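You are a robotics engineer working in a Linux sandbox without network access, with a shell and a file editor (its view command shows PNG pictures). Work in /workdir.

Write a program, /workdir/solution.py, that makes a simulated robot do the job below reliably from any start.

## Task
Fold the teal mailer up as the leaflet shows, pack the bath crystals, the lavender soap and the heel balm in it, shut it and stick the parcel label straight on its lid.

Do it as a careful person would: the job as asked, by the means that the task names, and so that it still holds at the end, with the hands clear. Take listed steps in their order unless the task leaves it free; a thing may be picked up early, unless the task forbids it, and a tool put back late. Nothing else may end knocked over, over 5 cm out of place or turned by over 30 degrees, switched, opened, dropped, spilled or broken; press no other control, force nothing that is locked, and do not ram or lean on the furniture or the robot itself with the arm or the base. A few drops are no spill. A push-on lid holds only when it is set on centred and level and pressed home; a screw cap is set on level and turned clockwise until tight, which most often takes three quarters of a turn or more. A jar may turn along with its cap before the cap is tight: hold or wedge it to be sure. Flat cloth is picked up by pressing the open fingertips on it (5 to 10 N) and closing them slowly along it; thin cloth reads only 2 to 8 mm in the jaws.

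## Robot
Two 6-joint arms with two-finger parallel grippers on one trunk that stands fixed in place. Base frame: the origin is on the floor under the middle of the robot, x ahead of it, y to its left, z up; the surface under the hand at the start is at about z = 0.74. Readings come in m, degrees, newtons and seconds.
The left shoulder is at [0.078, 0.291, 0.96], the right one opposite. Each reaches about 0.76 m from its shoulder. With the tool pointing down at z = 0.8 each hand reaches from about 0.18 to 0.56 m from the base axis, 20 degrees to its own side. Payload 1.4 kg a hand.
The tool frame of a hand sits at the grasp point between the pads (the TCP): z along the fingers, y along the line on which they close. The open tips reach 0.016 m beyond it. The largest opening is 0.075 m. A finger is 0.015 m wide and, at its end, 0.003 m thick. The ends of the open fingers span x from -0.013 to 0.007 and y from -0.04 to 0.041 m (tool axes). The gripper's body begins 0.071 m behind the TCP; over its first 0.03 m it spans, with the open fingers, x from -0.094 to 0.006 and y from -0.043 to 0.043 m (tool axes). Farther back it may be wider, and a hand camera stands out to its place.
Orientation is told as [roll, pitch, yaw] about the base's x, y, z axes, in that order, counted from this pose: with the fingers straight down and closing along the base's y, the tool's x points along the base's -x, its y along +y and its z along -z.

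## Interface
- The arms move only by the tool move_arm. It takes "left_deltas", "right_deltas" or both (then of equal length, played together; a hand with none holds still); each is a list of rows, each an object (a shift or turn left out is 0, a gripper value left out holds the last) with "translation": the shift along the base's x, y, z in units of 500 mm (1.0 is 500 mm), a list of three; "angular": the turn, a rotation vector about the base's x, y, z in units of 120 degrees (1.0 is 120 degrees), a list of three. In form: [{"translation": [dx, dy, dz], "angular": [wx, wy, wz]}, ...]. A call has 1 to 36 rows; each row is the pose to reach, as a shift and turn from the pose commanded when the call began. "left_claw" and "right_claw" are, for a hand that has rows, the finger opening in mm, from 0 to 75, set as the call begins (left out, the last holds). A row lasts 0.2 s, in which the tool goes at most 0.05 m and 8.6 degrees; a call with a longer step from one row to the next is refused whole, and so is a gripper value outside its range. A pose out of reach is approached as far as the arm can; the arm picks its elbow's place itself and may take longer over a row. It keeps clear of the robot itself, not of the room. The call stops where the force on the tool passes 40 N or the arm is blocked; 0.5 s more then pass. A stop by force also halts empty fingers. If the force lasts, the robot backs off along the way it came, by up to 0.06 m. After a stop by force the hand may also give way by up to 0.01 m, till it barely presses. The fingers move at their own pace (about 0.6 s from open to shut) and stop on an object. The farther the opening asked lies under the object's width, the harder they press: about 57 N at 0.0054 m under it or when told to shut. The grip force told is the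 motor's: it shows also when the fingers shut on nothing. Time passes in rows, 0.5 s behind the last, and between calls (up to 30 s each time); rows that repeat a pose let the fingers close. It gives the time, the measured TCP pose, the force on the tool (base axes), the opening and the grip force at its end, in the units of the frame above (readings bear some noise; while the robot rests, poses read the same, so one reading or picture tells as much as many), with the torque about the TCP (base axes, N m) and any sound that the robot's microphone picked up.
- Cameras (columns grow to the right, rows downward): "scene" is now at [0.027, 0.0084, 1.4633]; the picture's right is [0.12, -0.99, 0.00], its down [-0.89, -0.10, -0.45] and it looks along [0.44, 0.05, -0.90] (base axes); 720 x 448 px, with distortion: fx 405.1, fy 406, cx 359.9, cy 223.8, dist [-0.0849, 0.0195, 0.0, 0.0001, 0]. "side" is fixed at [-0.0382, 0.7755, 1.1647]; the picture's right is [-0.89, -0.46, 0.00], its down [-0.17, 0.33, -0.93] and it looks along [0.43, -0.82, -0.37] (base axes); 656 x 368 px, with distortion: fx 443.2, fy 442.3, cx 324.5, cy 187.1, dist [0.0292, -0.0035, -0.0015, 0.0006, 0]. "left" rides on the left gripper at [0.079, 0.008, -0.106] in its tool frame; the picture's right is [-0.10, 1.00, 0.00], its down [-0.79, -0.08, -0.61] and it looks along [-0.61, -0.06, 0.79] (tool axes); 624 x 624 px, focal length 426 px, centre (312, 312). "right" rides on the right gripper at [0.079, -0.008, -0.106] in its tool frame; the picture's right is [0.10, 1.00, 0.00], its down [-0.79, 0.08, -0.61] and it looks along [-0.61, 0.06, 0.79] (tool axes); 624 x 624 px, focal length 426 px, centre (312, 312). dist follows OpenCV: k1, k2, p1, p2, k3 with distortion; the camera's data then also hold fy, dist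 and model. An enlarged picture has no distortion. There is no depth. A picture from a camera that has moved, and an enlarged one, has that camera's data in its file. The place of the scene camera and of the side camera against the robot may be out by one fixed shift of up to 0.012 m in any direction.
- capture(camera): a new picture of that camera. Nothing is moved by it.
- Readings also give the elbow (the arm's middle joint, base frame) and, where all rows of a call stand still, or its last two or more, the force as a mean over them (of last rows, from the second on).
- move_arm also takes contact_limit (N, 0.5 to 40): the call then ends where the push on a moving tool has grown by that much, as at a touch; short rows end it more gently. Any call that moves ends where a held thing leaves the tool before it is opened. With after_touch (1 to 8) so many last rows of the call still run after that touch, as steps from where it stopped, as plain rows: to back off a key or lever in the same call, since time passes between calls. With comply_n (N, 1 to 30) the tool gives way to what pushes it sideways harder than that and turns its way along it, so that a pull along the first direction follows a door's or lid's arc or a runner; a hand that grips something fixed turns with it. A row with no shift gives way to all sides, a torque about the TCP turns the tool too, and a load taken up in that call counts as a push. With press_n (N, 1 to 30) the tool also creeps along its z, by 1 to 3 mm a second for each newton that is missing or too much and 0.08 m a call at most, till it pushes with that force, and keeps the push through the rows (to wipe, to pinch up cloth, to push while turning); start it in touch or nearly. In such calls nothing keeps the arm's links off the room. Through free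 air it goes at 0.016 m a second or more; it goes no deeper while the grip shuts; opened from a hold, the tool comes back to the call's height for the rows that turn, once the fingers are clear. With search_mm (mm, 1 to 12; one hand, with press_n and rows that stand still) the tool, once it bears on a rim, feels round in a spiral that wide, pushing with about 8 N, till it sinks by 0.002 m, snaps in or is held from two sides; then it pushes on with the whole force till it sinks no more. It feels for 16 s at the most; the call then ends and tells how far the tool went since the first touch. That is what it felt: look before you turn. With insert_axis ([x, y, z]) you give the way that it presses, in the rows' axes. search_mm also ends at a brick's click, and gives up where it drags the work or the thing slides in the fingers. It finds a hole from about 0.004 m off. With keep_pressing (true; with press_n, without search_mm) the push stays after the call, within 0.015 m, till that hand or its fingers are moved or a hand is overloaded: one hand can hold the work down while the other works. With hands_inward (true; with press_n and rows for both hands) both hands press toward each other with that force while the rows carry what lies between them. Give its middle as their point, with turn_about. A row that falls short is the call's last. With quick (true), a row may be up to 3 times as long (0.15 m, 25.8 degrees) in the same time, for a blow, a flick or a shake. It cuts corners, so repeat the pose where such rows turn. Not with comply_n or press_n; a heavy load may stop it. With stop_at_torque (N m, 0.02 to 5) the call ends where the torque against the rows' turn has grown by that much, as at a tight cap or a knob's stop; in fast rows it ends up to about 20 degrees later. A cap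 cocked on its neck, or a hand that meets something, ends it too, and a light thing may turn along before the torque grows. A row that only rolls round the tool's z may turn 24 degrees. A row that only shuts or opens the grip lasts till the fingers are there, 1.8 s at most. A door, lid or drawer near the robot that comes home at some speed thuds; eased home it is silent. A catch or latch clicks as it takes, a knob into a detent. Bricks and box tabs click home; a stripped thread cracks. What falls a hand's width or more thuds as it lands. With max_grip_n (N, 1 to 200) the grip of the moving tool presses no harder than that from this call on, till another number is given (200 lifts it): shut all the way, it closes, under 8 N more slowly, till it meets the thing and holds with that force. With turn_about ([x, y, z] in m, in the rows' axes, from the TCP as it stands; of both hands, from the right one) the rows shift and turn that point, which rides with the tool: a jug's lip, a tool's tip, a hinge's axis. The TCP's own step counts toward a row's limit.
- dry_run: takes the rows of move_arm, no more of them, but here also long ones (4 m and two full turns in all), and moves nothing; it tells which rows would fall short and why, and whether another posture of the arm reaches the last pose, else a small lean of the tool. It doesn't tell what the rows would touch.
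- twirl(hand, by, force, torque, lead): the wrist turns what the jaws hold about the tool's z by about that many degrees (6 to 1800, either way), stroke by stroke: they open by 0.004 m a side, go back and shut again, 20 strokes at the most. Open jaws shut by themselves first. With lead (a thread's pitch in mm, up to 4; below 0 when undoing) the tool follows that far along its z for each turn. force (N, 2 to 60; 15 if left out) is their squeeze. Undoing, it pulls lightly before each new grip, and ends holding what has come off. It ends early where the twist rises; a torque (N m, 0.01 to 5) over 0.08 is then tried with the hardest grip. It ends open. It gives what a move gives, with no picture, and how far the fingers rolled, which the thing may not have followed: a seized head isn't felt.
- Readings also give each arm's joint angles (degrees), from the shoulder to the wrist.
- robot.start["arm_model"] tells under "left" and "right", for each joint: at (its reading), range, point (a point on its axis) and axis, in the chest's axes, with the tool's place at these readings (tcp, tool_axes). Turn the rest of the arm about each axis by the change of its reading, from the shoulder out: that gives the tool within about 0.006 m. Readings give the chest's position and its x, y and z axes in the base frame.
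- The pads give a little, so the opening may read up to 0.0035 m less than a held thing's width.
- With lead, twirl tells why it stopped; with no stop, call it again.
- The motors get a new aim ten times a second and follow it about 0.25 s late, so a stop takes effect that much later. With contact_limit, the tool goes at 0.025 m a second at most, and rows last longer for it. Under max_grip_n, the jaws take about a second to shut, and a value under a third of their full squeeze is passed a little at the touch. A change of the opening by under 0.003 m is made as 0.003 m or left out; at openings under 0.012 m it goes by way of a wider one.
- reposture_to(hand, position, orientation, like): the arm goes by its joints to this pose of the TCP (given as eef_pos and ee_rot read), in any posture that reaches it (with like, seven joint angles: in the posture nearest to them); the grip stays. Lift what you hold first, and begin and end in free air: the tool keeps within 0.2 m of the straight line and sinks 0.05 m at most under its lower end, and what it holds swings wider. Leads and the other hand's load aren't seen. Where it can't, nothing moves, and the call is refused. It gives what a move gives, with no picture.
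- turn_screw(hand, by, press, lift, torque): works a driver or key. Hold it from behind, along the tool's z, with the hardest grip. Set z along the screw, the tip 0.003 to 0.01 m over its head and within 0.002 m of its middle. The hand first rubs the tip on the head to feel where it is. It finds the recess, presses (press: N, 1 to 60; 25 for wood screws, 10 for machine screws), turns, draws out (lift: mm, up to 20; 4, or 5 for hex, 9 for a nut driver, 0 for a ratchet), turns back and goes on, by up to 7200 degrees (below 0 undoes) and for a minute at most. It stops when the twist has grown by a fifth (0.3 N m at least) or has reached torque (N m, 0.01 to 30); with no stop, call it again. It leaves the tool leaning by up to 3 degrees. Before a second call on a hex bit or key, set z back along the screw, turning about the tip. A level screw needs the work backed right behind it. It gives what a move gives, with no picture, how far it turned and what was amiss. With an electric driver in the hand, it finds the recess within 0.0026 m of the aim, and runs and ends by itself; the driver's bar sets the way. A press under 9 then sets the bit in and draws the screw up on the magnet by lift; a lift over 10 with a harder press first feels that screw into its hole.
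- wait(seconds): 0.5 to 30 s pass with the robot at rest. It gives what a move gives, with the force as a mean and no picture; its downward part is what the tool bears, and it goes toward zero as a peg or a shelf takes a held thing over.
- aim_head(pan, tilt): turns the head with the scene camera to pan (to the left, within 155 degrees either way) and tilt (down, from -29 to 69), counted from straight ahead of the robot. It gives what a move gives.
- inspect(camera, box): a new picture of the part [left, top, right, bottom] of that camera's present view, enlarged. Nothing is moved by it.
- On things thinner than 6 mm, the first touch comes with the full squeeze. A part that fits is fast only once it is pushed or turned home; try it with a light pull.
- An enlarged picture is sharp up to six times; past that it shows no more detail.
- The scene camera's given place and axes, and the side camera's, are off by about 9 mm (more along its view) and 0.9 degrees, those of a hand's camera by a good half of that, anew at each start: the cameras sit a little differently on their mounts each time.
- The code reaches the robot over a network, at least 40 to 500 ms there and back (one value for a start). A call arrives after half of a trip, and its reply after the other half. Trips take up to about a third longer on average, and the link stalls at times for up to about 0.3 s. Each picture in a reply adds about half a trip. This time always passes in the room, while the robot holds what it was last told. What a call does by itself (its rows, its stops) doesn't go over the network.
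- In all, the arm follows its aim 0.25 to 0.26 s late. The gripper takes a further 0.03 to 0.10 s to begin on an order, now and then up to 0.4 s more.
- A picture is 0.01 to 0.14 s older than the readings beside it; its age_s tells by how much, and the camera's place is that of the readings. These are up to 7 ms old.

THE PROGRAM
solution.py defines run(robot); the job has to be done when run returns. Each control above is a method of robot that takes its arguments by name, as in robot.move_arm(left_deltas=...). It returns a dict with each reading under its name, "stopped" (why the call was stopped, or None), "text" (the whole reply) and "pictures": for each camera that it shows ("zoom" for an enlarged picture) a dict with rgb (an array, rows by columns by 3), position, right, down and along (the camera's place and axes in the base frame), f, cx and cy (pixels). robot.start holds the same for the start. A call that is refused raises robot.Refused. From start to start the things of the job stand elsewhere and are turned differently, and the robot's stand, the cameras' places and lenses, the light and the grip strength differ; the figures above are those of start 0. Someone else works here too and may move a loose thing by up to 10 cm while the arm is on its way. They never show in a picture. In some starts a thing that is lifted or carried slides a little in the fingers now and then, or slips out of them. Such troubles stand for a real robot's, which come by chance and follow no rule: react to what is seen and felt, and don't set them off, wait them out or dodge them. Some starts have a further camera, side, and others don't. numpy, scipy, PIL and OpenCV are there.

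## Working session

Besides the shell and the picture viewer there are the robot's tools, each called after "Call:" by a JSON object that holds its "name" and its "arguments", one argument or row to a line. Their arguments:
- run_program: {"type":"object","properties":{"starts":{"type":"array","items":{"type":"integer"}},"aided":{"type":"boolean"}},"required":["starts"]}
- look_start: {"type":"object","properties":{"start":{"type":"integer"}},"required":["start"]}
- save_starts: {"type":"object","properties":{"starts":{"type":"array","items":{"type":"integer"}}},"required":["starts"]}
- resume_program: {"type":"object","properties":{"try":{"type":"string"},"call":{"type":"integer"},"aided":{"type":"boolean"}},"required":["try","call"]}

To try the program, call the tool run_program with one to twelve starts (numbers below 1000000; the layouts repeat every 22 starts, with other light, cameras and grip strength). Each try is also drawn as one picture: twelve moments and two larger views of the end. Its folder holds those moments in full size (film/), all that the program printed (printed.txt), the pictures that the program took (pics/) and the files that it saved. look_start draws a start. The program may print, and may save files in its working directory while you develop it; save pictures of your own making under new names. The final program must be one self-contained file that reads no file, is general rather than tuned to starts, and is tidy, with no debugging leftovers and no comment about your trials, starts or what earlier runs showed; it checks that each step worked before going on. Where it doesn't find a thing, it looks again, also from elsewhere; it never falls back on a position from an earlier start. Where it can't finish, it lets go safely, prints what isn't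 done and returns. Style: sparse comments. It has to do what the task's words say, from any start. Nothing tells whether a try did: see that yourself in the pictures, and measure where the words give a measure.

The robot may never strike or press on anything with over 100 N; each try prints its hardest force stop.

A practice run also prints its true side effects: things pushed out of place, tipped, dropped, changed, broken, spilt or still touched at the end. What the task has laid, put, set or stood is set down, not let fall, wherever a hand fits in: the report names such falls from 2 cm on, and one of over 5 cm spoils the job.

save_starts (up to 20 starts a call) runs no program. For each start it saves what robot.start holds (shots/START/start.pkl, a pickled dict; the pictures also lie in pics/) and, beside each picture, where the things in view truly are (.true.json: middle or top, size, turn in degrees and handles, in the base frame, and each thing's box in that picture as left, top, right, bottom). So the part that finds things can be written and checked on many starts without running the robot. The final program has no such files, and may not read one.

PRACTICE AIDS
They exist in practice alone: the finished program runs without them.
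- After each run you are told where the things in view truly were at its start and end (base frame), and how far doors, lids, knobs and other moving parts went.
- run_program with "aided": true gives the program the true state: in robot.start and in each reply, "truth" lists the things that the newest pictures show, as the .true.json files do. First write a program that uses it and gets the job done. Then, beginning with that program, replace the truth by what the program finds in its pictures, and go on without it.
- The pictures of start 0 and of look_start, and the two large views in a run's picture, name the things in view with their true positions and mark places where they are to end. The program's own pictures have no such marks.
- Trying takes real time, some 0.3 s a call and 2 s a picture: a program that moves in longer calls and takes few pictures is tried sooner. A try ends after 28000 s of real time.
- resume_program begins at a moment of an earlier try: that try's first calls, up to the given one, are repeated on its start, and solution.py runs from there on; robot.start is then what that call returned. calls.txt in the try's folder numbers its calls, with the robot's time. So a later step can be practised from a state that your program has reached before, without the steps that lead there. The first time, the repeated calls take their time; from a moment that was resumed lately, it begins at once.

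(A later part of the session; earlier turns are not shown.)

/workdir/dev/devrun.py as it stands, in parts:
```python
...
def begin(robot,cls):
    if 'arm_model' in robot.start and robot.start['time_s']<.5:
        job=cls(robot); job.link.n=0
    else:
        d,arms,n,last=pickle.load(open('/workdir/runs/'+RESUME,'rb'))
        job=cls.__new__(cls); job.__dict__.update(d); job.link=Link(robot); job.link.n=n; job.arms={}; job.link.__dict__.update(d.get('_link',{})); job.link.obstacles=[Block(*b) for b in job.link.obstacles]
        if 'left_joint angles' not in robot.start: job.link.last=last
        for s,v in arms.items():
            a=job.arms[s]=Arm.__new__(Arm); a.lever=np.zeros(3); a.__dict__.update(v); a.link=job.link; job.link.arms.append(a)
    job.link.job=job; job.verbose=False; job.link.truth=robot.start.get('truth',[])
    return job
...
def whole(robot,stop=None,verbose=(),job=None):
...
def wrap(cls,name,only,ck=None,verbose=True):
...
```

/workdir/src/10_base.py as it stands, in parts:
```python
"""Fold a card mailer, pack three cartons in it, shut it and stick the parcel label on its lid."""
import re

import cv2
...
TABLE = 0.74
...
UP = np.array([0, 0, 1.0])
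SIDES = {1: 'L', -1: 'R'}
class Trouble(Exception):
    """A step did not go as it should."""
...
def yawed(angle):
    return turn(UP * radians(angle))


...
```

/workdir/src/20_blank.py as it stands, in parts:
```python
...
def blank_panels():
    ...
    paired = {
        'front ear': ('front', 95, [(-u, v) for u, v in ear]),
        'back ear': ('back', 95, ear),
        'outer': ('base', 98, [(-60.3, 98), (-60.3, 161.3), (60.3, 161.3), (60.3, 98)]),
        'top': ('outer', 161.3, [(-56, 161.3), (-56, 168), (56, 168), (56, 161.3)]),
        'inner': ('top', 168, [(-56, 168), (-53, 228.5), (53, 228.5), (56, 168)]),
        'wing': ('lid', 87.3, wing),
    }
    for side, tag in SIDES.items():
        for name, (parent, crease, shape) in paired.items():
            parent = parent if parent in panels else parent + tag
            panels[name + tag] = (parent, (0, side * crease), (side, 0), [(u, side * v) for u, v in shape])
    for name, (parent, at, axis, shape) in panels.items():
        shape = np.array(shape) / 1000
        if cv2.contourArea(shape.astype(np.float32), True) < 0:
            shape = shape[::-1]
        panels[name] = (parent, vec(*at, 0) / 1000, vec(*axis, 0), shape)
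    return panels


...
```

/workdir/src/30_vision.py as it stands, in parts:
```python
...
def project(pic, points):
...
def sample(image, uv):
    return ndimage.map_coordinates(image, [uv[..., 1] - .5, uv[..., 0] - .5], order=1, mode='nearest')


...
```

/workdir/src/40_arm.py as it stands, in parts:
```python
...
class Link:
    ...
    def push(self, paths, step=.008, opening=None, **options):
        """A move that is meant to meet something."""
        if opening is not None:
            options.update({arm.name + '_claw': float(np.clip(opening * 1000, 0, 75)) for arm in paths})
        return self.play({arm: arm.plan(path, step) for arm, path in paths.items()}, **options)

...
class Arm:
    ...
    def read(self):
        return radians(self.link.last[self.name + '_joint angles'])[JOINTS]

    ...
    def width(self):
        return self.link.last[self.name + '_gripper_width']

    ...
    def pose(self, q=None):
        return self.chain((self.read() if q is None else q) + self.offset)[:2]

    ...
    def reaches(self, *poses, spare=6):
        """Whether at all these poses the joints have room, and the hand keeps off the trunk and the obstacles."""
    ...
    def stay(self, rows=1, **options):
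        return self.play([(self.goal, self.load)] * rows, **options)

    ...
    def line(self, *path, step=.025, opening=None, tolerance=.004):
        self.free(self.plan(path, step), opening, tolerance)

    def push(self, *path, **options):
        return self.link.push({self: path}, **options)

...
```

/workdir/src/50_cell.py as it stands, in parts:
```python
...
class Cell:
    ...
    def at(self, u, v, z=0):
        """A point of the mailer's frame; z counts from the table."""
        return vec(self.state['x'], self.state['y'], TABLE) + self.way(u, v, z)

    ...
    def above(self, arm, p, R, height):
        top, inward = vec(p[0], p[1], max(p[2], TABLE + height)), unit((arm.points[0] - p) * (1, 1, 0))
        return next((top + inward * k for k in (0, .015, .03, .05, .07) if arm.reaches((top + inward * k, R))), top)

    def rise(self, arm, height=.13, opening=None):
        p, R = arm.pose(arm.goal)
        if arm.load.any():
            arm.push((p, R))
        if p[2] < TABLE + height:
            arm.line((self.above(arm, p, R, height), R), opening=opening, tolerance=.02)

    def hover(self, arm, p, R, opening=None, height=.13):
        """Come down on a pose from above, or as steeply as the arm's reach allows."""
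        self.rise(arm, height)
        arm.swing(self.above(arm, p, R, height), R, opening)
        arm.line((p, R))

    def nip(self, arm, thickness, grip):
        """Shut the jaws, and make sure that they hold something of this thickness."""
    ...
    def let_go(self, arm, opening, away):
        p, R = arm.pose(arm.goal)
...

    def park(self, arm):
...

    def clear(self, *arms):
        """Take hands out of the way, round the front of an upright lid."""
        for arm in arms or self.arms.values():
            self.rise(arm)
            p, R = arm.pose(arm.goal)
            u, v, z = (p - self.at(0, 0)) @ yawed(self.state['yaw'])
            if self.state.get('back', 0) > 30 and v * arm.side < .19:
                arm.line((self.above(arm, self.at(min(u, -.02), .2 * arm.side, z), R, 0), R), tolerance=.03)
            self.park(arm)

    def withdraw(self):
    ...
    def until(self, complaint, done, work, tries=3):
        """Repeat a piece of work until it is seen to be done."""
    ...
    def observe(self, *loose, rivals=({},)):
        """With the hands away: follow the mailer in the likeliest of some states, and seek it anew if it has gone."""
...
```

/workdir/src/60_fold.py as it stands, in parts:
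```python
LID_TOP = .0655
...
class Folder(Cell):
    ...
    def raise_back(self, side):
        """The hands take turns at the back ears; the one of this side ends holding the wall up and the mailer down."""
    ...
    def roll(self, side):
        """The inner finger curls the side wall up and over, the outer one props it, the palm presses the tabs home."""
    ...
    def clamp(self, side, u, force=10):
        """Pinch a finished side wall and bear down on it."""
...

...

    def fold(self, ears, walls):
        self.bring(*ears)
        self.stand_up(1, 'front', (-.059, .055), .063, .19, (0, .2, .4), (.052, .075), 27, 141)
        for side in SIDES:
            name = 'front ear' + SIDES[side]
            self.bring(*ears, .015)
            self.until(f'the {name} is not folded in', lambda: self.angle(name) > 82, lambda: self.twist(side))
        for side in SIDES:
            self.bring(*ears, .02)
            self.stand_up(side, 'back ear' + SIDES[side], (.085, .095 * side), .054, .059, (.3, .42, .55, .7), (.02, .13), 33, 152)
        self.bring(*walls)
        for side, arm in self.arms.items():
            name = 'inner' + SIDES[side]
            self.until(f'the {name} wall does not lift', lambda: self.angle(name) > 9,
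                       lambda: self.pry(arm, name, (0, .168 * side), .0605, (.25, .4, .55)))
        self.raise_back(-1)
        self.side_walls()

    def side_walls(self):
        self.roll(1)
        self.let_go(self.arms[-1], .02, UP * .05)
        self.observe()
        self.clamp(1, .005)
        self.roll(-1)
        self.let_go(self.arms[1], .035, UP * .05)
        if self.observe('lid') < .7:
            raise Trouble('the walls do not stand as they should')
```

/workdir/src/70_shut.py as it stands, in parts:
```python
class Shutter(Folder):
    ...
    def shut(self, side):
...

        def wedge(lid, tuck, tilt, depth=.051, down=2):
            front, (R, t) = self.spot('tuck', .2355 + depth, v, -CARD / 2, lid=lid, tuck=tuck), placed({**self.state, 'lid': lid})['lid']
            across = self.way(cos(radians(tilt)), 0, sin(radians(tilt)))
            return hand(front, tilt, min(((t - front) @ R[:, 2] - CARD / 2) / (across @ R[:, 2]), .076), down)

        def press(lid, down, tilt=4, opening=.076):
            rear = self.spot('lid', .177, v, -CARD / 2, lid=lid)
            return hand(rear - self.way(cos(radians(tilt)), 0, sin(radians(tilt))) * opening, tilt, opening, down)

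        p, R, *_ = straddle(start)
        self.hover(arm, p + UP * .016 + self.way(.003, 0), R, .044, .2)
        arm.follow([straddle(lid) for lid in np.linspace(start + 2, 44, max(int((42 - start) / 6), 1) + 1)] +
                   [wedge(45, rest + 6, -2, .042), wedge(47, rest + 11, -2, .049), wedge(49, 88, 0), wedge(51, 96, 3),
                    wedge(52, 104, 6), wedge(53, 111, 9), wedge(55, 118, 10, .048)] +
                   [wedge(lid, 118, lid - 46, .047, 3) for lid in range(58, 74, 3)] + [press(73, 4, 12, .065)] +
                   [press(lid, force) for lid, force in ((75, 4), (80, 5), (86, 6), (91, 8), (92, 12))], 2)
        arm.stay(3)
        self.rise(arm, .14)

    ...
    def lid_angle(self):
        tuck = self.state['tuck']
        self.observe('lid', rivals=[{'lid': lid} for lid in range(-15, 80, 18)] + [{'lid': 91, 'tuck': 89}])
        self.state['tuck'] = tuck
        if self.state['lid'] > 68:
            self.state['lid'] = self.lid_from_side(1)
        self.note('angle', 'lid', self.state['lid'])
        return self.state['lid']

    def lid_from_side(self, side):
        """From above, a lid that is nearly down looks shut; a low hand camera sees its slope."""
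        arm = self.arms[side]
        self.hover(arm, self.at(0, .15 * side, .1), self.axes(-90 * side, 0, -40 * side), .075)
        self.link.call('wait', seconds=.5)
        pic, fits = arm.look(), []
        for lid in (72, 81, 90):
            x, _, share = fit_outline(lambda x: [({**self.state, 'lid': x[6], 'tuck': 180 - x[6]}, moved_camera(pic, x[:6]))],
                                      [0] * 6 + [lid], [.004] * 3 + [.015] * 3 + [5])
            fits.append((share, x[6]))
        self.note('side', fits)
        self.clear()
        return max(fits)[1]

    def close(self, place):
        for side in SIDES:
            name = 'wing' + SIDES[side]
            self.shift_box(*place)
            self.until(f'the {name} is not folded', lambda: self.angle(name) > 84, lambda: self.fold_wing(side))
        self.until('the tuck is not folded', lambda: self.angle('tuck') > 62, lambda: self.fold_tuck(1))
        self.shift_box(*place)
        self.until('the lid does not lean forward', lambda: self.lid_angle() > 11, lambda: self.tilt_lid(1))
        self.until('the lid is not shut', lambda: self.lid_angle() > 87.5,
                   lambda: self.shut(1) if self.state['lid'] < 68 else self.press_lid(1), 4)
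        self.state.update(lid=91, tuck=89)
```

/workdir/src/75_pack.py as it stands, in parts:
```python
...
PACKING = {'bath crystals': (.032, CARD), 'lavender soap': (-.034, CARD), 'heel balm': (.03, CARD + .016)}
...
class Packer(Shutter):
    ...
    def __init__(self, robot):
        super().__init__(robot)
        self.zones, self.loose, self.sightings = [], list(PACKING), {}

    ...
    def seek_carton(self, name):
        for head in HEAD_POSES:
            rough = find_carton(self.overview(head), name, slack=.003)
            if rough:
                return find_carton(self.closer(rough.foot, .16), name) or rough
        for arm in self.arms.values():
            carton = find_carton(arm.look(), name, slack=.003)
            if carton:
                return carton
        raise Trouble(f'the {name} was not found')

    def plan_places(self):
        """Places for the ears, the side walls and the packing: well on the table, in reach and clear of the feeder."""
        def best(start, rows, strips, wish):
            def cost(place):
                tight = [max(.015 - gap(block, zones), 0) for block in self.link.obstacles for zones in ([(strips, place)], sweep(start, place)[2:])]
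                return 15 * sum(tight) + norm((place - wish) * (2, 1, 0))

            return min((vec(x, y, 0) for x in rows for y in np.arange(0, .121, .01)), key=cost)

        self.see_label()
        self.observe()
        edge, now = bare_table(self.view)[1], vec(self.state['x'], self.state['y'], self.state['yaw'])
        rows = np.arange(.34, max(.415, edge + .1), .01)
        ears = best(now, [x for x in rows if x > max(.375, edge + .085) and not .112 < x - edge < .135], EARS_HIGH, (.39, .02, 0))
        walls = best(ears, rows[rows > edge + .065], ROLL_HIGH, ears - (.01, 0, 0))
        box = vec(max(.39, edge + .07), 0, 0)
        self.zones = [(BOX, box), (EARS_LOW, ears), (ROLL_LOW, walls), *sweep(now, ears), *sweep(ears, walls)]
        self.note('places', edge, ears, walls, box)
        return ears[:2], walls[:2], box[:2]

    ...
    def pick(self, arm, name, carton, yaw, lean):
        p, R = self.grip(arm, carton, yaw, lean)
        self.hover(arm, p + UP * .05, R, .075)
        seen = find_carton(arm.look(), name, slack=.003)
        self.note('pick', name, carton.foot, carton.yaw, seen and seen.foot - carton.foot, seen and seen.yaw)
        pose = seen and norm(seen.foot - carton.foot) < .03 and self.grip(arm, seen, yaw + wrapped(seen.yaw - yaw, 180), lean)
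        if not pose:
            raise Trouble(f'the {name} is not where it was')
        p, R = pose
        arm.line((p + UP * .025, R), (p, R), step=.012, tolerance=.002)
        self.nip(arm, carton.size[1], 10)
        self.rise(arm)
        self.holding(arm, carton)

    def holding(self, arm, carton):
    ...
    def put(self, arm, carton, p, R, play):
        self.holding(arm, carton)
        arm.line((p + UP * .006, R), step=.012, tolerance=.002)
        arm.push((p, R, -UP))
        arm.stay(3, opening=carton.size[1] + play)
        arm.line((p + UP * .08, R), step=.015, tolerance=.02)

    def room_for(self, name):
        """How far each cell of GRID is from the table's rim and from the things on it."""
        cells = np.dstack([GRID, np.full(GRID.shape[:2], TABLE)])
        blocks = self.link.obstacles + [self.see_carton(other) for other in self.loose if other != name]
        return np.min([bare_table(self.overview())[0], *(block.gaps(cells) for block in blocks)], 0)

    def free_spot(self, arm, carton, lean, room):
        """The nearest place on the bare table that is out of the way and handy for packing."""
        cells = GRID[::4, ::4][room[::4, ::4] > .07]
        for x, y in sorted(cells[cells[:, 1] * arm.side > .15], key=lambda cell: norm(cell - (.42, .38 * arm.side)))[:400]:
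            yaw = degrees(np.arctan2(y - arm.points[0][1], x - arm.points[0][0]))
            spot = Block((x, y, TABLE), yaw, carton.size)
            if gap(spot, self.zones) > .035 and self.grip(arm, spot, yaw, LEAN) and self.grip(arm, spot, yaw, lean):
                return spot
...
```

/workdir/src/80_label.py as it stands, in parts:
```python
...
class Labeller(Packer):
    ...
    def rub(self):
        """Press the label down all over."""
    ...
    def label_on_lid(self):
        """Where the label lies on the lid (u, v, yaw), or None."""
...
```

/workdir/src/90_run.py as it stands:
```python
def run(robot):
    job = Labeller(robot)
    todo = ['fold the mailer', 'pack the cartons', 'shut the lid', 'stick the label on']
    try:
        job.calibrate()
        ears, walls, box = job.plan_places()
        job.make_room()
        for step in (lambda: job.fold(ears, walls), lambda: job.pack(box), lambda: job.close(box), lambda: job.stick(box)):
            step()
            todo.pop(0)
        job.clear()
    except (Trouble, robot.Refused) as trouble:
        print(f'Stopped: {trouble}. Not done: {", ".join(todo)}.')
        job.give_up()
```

View /workdir/pics/m.png

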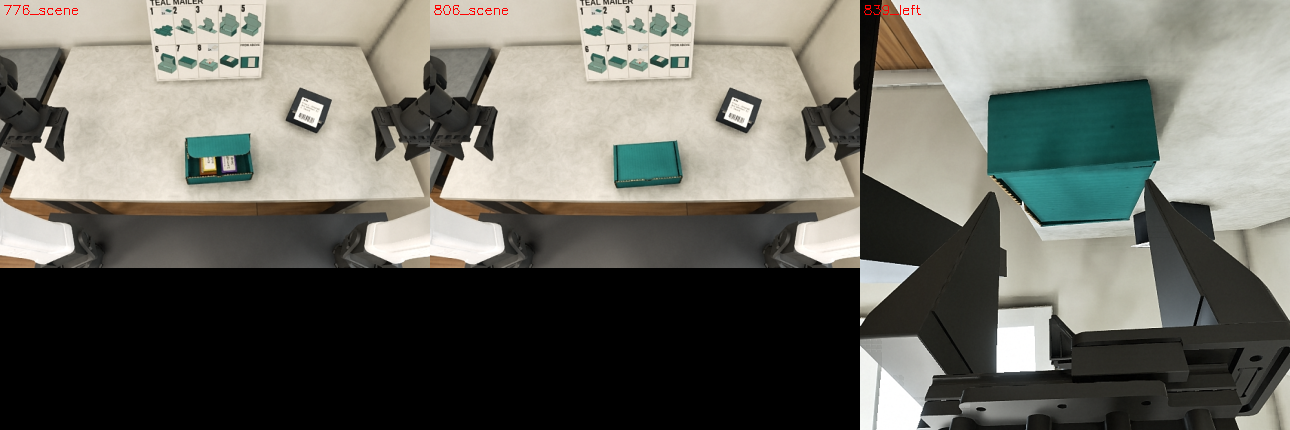

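```bash
cd /workdir; python - <<'EOF'
def sub(p,a,b):
    s=open(p).read(); assert s.count(a)==1,(p,a,s.count(a)); open(p,'w').write(s.replace(a,b))
p='src/70_shut.py'
sub(p,"""        self.observe('lid', rivals=[{'lid': lid} for lid in range(-15, 80, 18)] + [{'lid': 91, 'tuck': 89}])
        self.state['tuck'] = tuck
        if self.state['lid'] > 68:
""","""        self.observe('lid', rivals=[{'lid': lid} for lid in range(-15, 50, 18)] + [{'lid': 91, 'tuck': 89}])
        mouth = [self.at(u, v, LID_TOP) for u in np.arange(-.045, .05, .004) for v in np.arange(-.07, .07, .004)]
        covered = sample(self.view['mask'], project(self.view, mouth)).mean() > .93
        if not covered and self.state['lid'] > 60:
            self.observe('lid', rivals=[{'lid': 25, 'tuck': tuck}])
        self.state['tuck'] = tuck
        if covered:
""")
sub(p,"for lid in (72, 81, 90):","for lid in (50, 72, 81, 90):")
sub(p,"self.lid_angle() > 87.5","self.lid_angle() > 86")
sub(p,"def wedge(lid, tuck, tilt, depth=.051, down=2):","def wedge(lid, tuck, tilt, depth=.051, down=3.5):")
sub(p,"wedge(45, rest + 6, -2, .042), wedge(47, rest + 11, -2, .049), wedge(49, 88, 0), wedge(51, 96, 3),\n                    wedge(52, 104, 6), wedge(53, 111, 9), wedge(55, 118, 10, .048)] +",
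      "wedge(45, rest + 6, -2, .042), wedge(47, rest + 11, -2, .049), *[wedge(49, 88, 0)] * 2, *[wedge(51, 96, 3)] * 2,\n                    wedge(52, 104, 6), wedge(53, 111, 9), wedge(55, 118, 10, .048)] +")
sub(p,"[wedge(lid, 118, lid - 46, .047, 3) for","[wedge(lid, 118, lid - 46, .047) for")
sub(p,"(91, 8), (92, 12))], 2)","(91, 8), (92, 12))], 2.5)")
p='src/50_cell.py'
sub(p,"""        for arm in self.arms.values():
            for lift in (.01, .03):
                p, R = arm.pose(arm.goal)
                if p[2] < TABLE + .2 and arm.reaches((p - R[:, 2] * lift, R)):
                    arm.push((p - R[:, 2] * lift, R), opening=max(arm.width(), .012) + .006, max_grip_n=60)
        self.clear()
""","""        for attempt in (0, 1, 2):
            try:
                for arm in self.arms.values():
                    for lift in (.01, .03):
                        p, R = arm.pose(arm.goal)
                        if p[2] < TABLE + .2 and arm.reaches((p - R[:, 2] * lift, R), spare=3):
                            arm.push((p - R[:, 2] * lift, R), opening=max(arm.width(), .012) + .006, max_grip_n=60)
                return self.clear()
            except Trouble:
                if attempt == 2:
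                    raise
""")
p='src/75_pack.py'
sub(p,"""        self.nip(arm, carton.size[1], 10)
        self.rise(arm)
""","""        self.nip(arm, carton.size[1], 10)
        self.carried = arm, carton, p, R
        self.rise(arm)
""")
sub(p,"""        arm.stay(3, opening=carton.size[1] + play)
        arm.line((p + UP * .08, R), step=.015, tolerance=.02)
""","""        arm.stay(3, opening=carton.size[1] + play)
        self.carried = None
        arm.line((p + UP * .08, R), step=.015, tolerance=.02)

    def withdraw(self):
        \"\"\"A carton that is still in the fingers goes back to where it was taken.\"\"\"
        if self.carried:
            (arm, carton, p, R), self.carried = self.carried, None
            if abs(arm.width() - carton.size[1]) < .006:
                if norm(arm.pose()[0] - p) > .03:
                    self.rise(arm)
                    self.sidestep(arm)
                    self.hover(arm, p + UP * .03, R)
                self.put(arm, carton, p, R, .016)
        super().withdraw()
""")
sub(p,"self.zones, self.loose, self.sightings = [], list(PACKING), {}","self.zones, self.loose, self.sightings, self.carried = [], list(PACKING), {}, None")
p='src/50_cell.py'
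sub(p,"""    def clear(self, *arms):
        \"\"\"Take hands out of the way, round the front of an upright lid.\"\"\"
        for arm in arms or self.arms.values():
            self.rise(arm)
            p, R = arm.pose(arm.goal)
            u, v, z = (p - self.at(0, 0)) @ yawed(self.state['yaw'])
            if self.state.get('back', 0) > 30 and v * arm.side < .19:
                arm.line((self.above(arm, self.at(min(u, -.02), .2 * arm.side, z), R, 0), R), tolerance=.03)
            self.park(arm)
""","""    def sidestep(self, arm):
        \"\"\"Leave the box round the front of its upright lid.\"\"\"
        p, R = arm.pose(arm.goal)
        u, v, z = (p - self.at(0, 0)) @ yawed(self.state['yaw'])
        if self.state.get('back', 0) > 30 and v * arm.side < .19:
            arm.line((self.above(arm, self.at(min(u, -.02), .2 * arm.side, z), R, 0), R), tolerance=.03)

    def clear(self, *arms):
        for arm in arms or self.arms.values():
            self.rise(arm)
            self.sidestep(arm)
            self.park(arm)
""")
p='src/60_fold.py'
sub(p,"""        self.raise_back(-1)
        self.side_walls()

    def side_walls(self):
        self.roll(1)
        self.let_go(self.arms[-1], .02, UP * .05)
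        self.observe()
        self.clamp(1, .005)
        self.roll(-1)
        self.let_go(self.arms[1], .035, UP * .05)
        if self.observe('lid') < .7:
""","""        for side, tag in SIDES.items():
            self.until('a side wall is not rolled in', lambda: self.state.get('outer' + tag) == 90, lambda: self.side_wall(side), 2)
        if self.observe('lid') < .7:
""")
sub(p,"""    def fold(self, ears, walls):
""","""    def side_wall(self, side):
        \"\"\"Roll a side wall in while the other hand holds the back wall's ear or the finished side.\"\"\"
        names = [name + SIDES[side] for name in ('outer', 'top', 'inner')]
        sprung = dict.fromkeys(names, 33)
        if side == 1:
            self.observe('back', *names, rivals=[{}, {'back': 33}, {'back': 33, **sprung}] if 'back' in self.state else [{}])
            self.raise_back(-1)
        else:
            self.observe(*names, rivals=[{}, sprung])
            self.clamp(1, .005)
        self.roll(side)
        self.let_go(self.arms[-side], .02 if side == 1 else .035, UP * .05)

    def fold(self, ears, walls):
""")
sub(p,"""            self.observe('back', *names, rivals=[{}, {'back': 33}, {'back': 33, **sprung}] if 'back' in self.state else [{}])
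            self.raise_back(-1)
        else:
            self.observe(*names, rivals=[{}, sprung])
""","""            if 'back' in self.state:
                self.observe('back', rivals=[{'back': back, **rival} for back in (10, 33) for rival in ({}, sprung)])
            self.raise_back(-1)
        else:
            self.observe(rivals=[{}, sprung])
""")
sub(p,"        names = [name + SIDES[side] for name in ('outer', 'top', 'inner')]\n        sprung = dict.fromkeys(names, 33)\n","        sprung = {name + SIDES[side]: 33 for name in ('outer', 'top', 'inner')}\n")
p='src/80_label.py'
sub(p,"""            self.observe()
            self.rub()

        self.until('the label is not on the lid', self.label_on_lid, work, 2)
""","""
        self.until('the label is not on the lid', self.label_on_lid, work)
        self.rub()
        u, _, yaw = self.label_on_lid() or (1, 0, 0)
        if abs(u) > .012 or abs(yaw) > 5:
            raise Trouble('the label does not lie straight on the lid')
""")
p='src/90_run.py'
sub(p,"""        job.give_up()
""","""        with contextlib.suppress(Trouble, robot.Refused):
            job.withdraw()
""")
sub('src/10_base.py',"import re\n","import contextlib\nimport re\n")
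EOF
sed -i "s/    job.link.job=job; job.verbose=False/    job.__dict__.setdefault('carried',None); job.link.job=job; job.verbose=False/" dev/devrun.py
cat > dev/e.py <<'EOF'
def run(robot):
    wrap(Shutter,'shut',['lid','tuck'],'tilt',False)
    wrap(Folder,'side_wall',None,'wall',False)
    so=sys.stdout; sys.stdout=open('log.txt','w',buffering=1)
    try: whole(robot)
    except Exception: traceback.print_exc(file=sys.stdout)
    sys.stdout=so
    print(''.join(l[:150]+'\n' for l in open('log.txt').read().split('\n') if 'DONE' in l or 'FAILED' in l))
EOF
./build.sh dev/e.py
```

```text
(no output)
```

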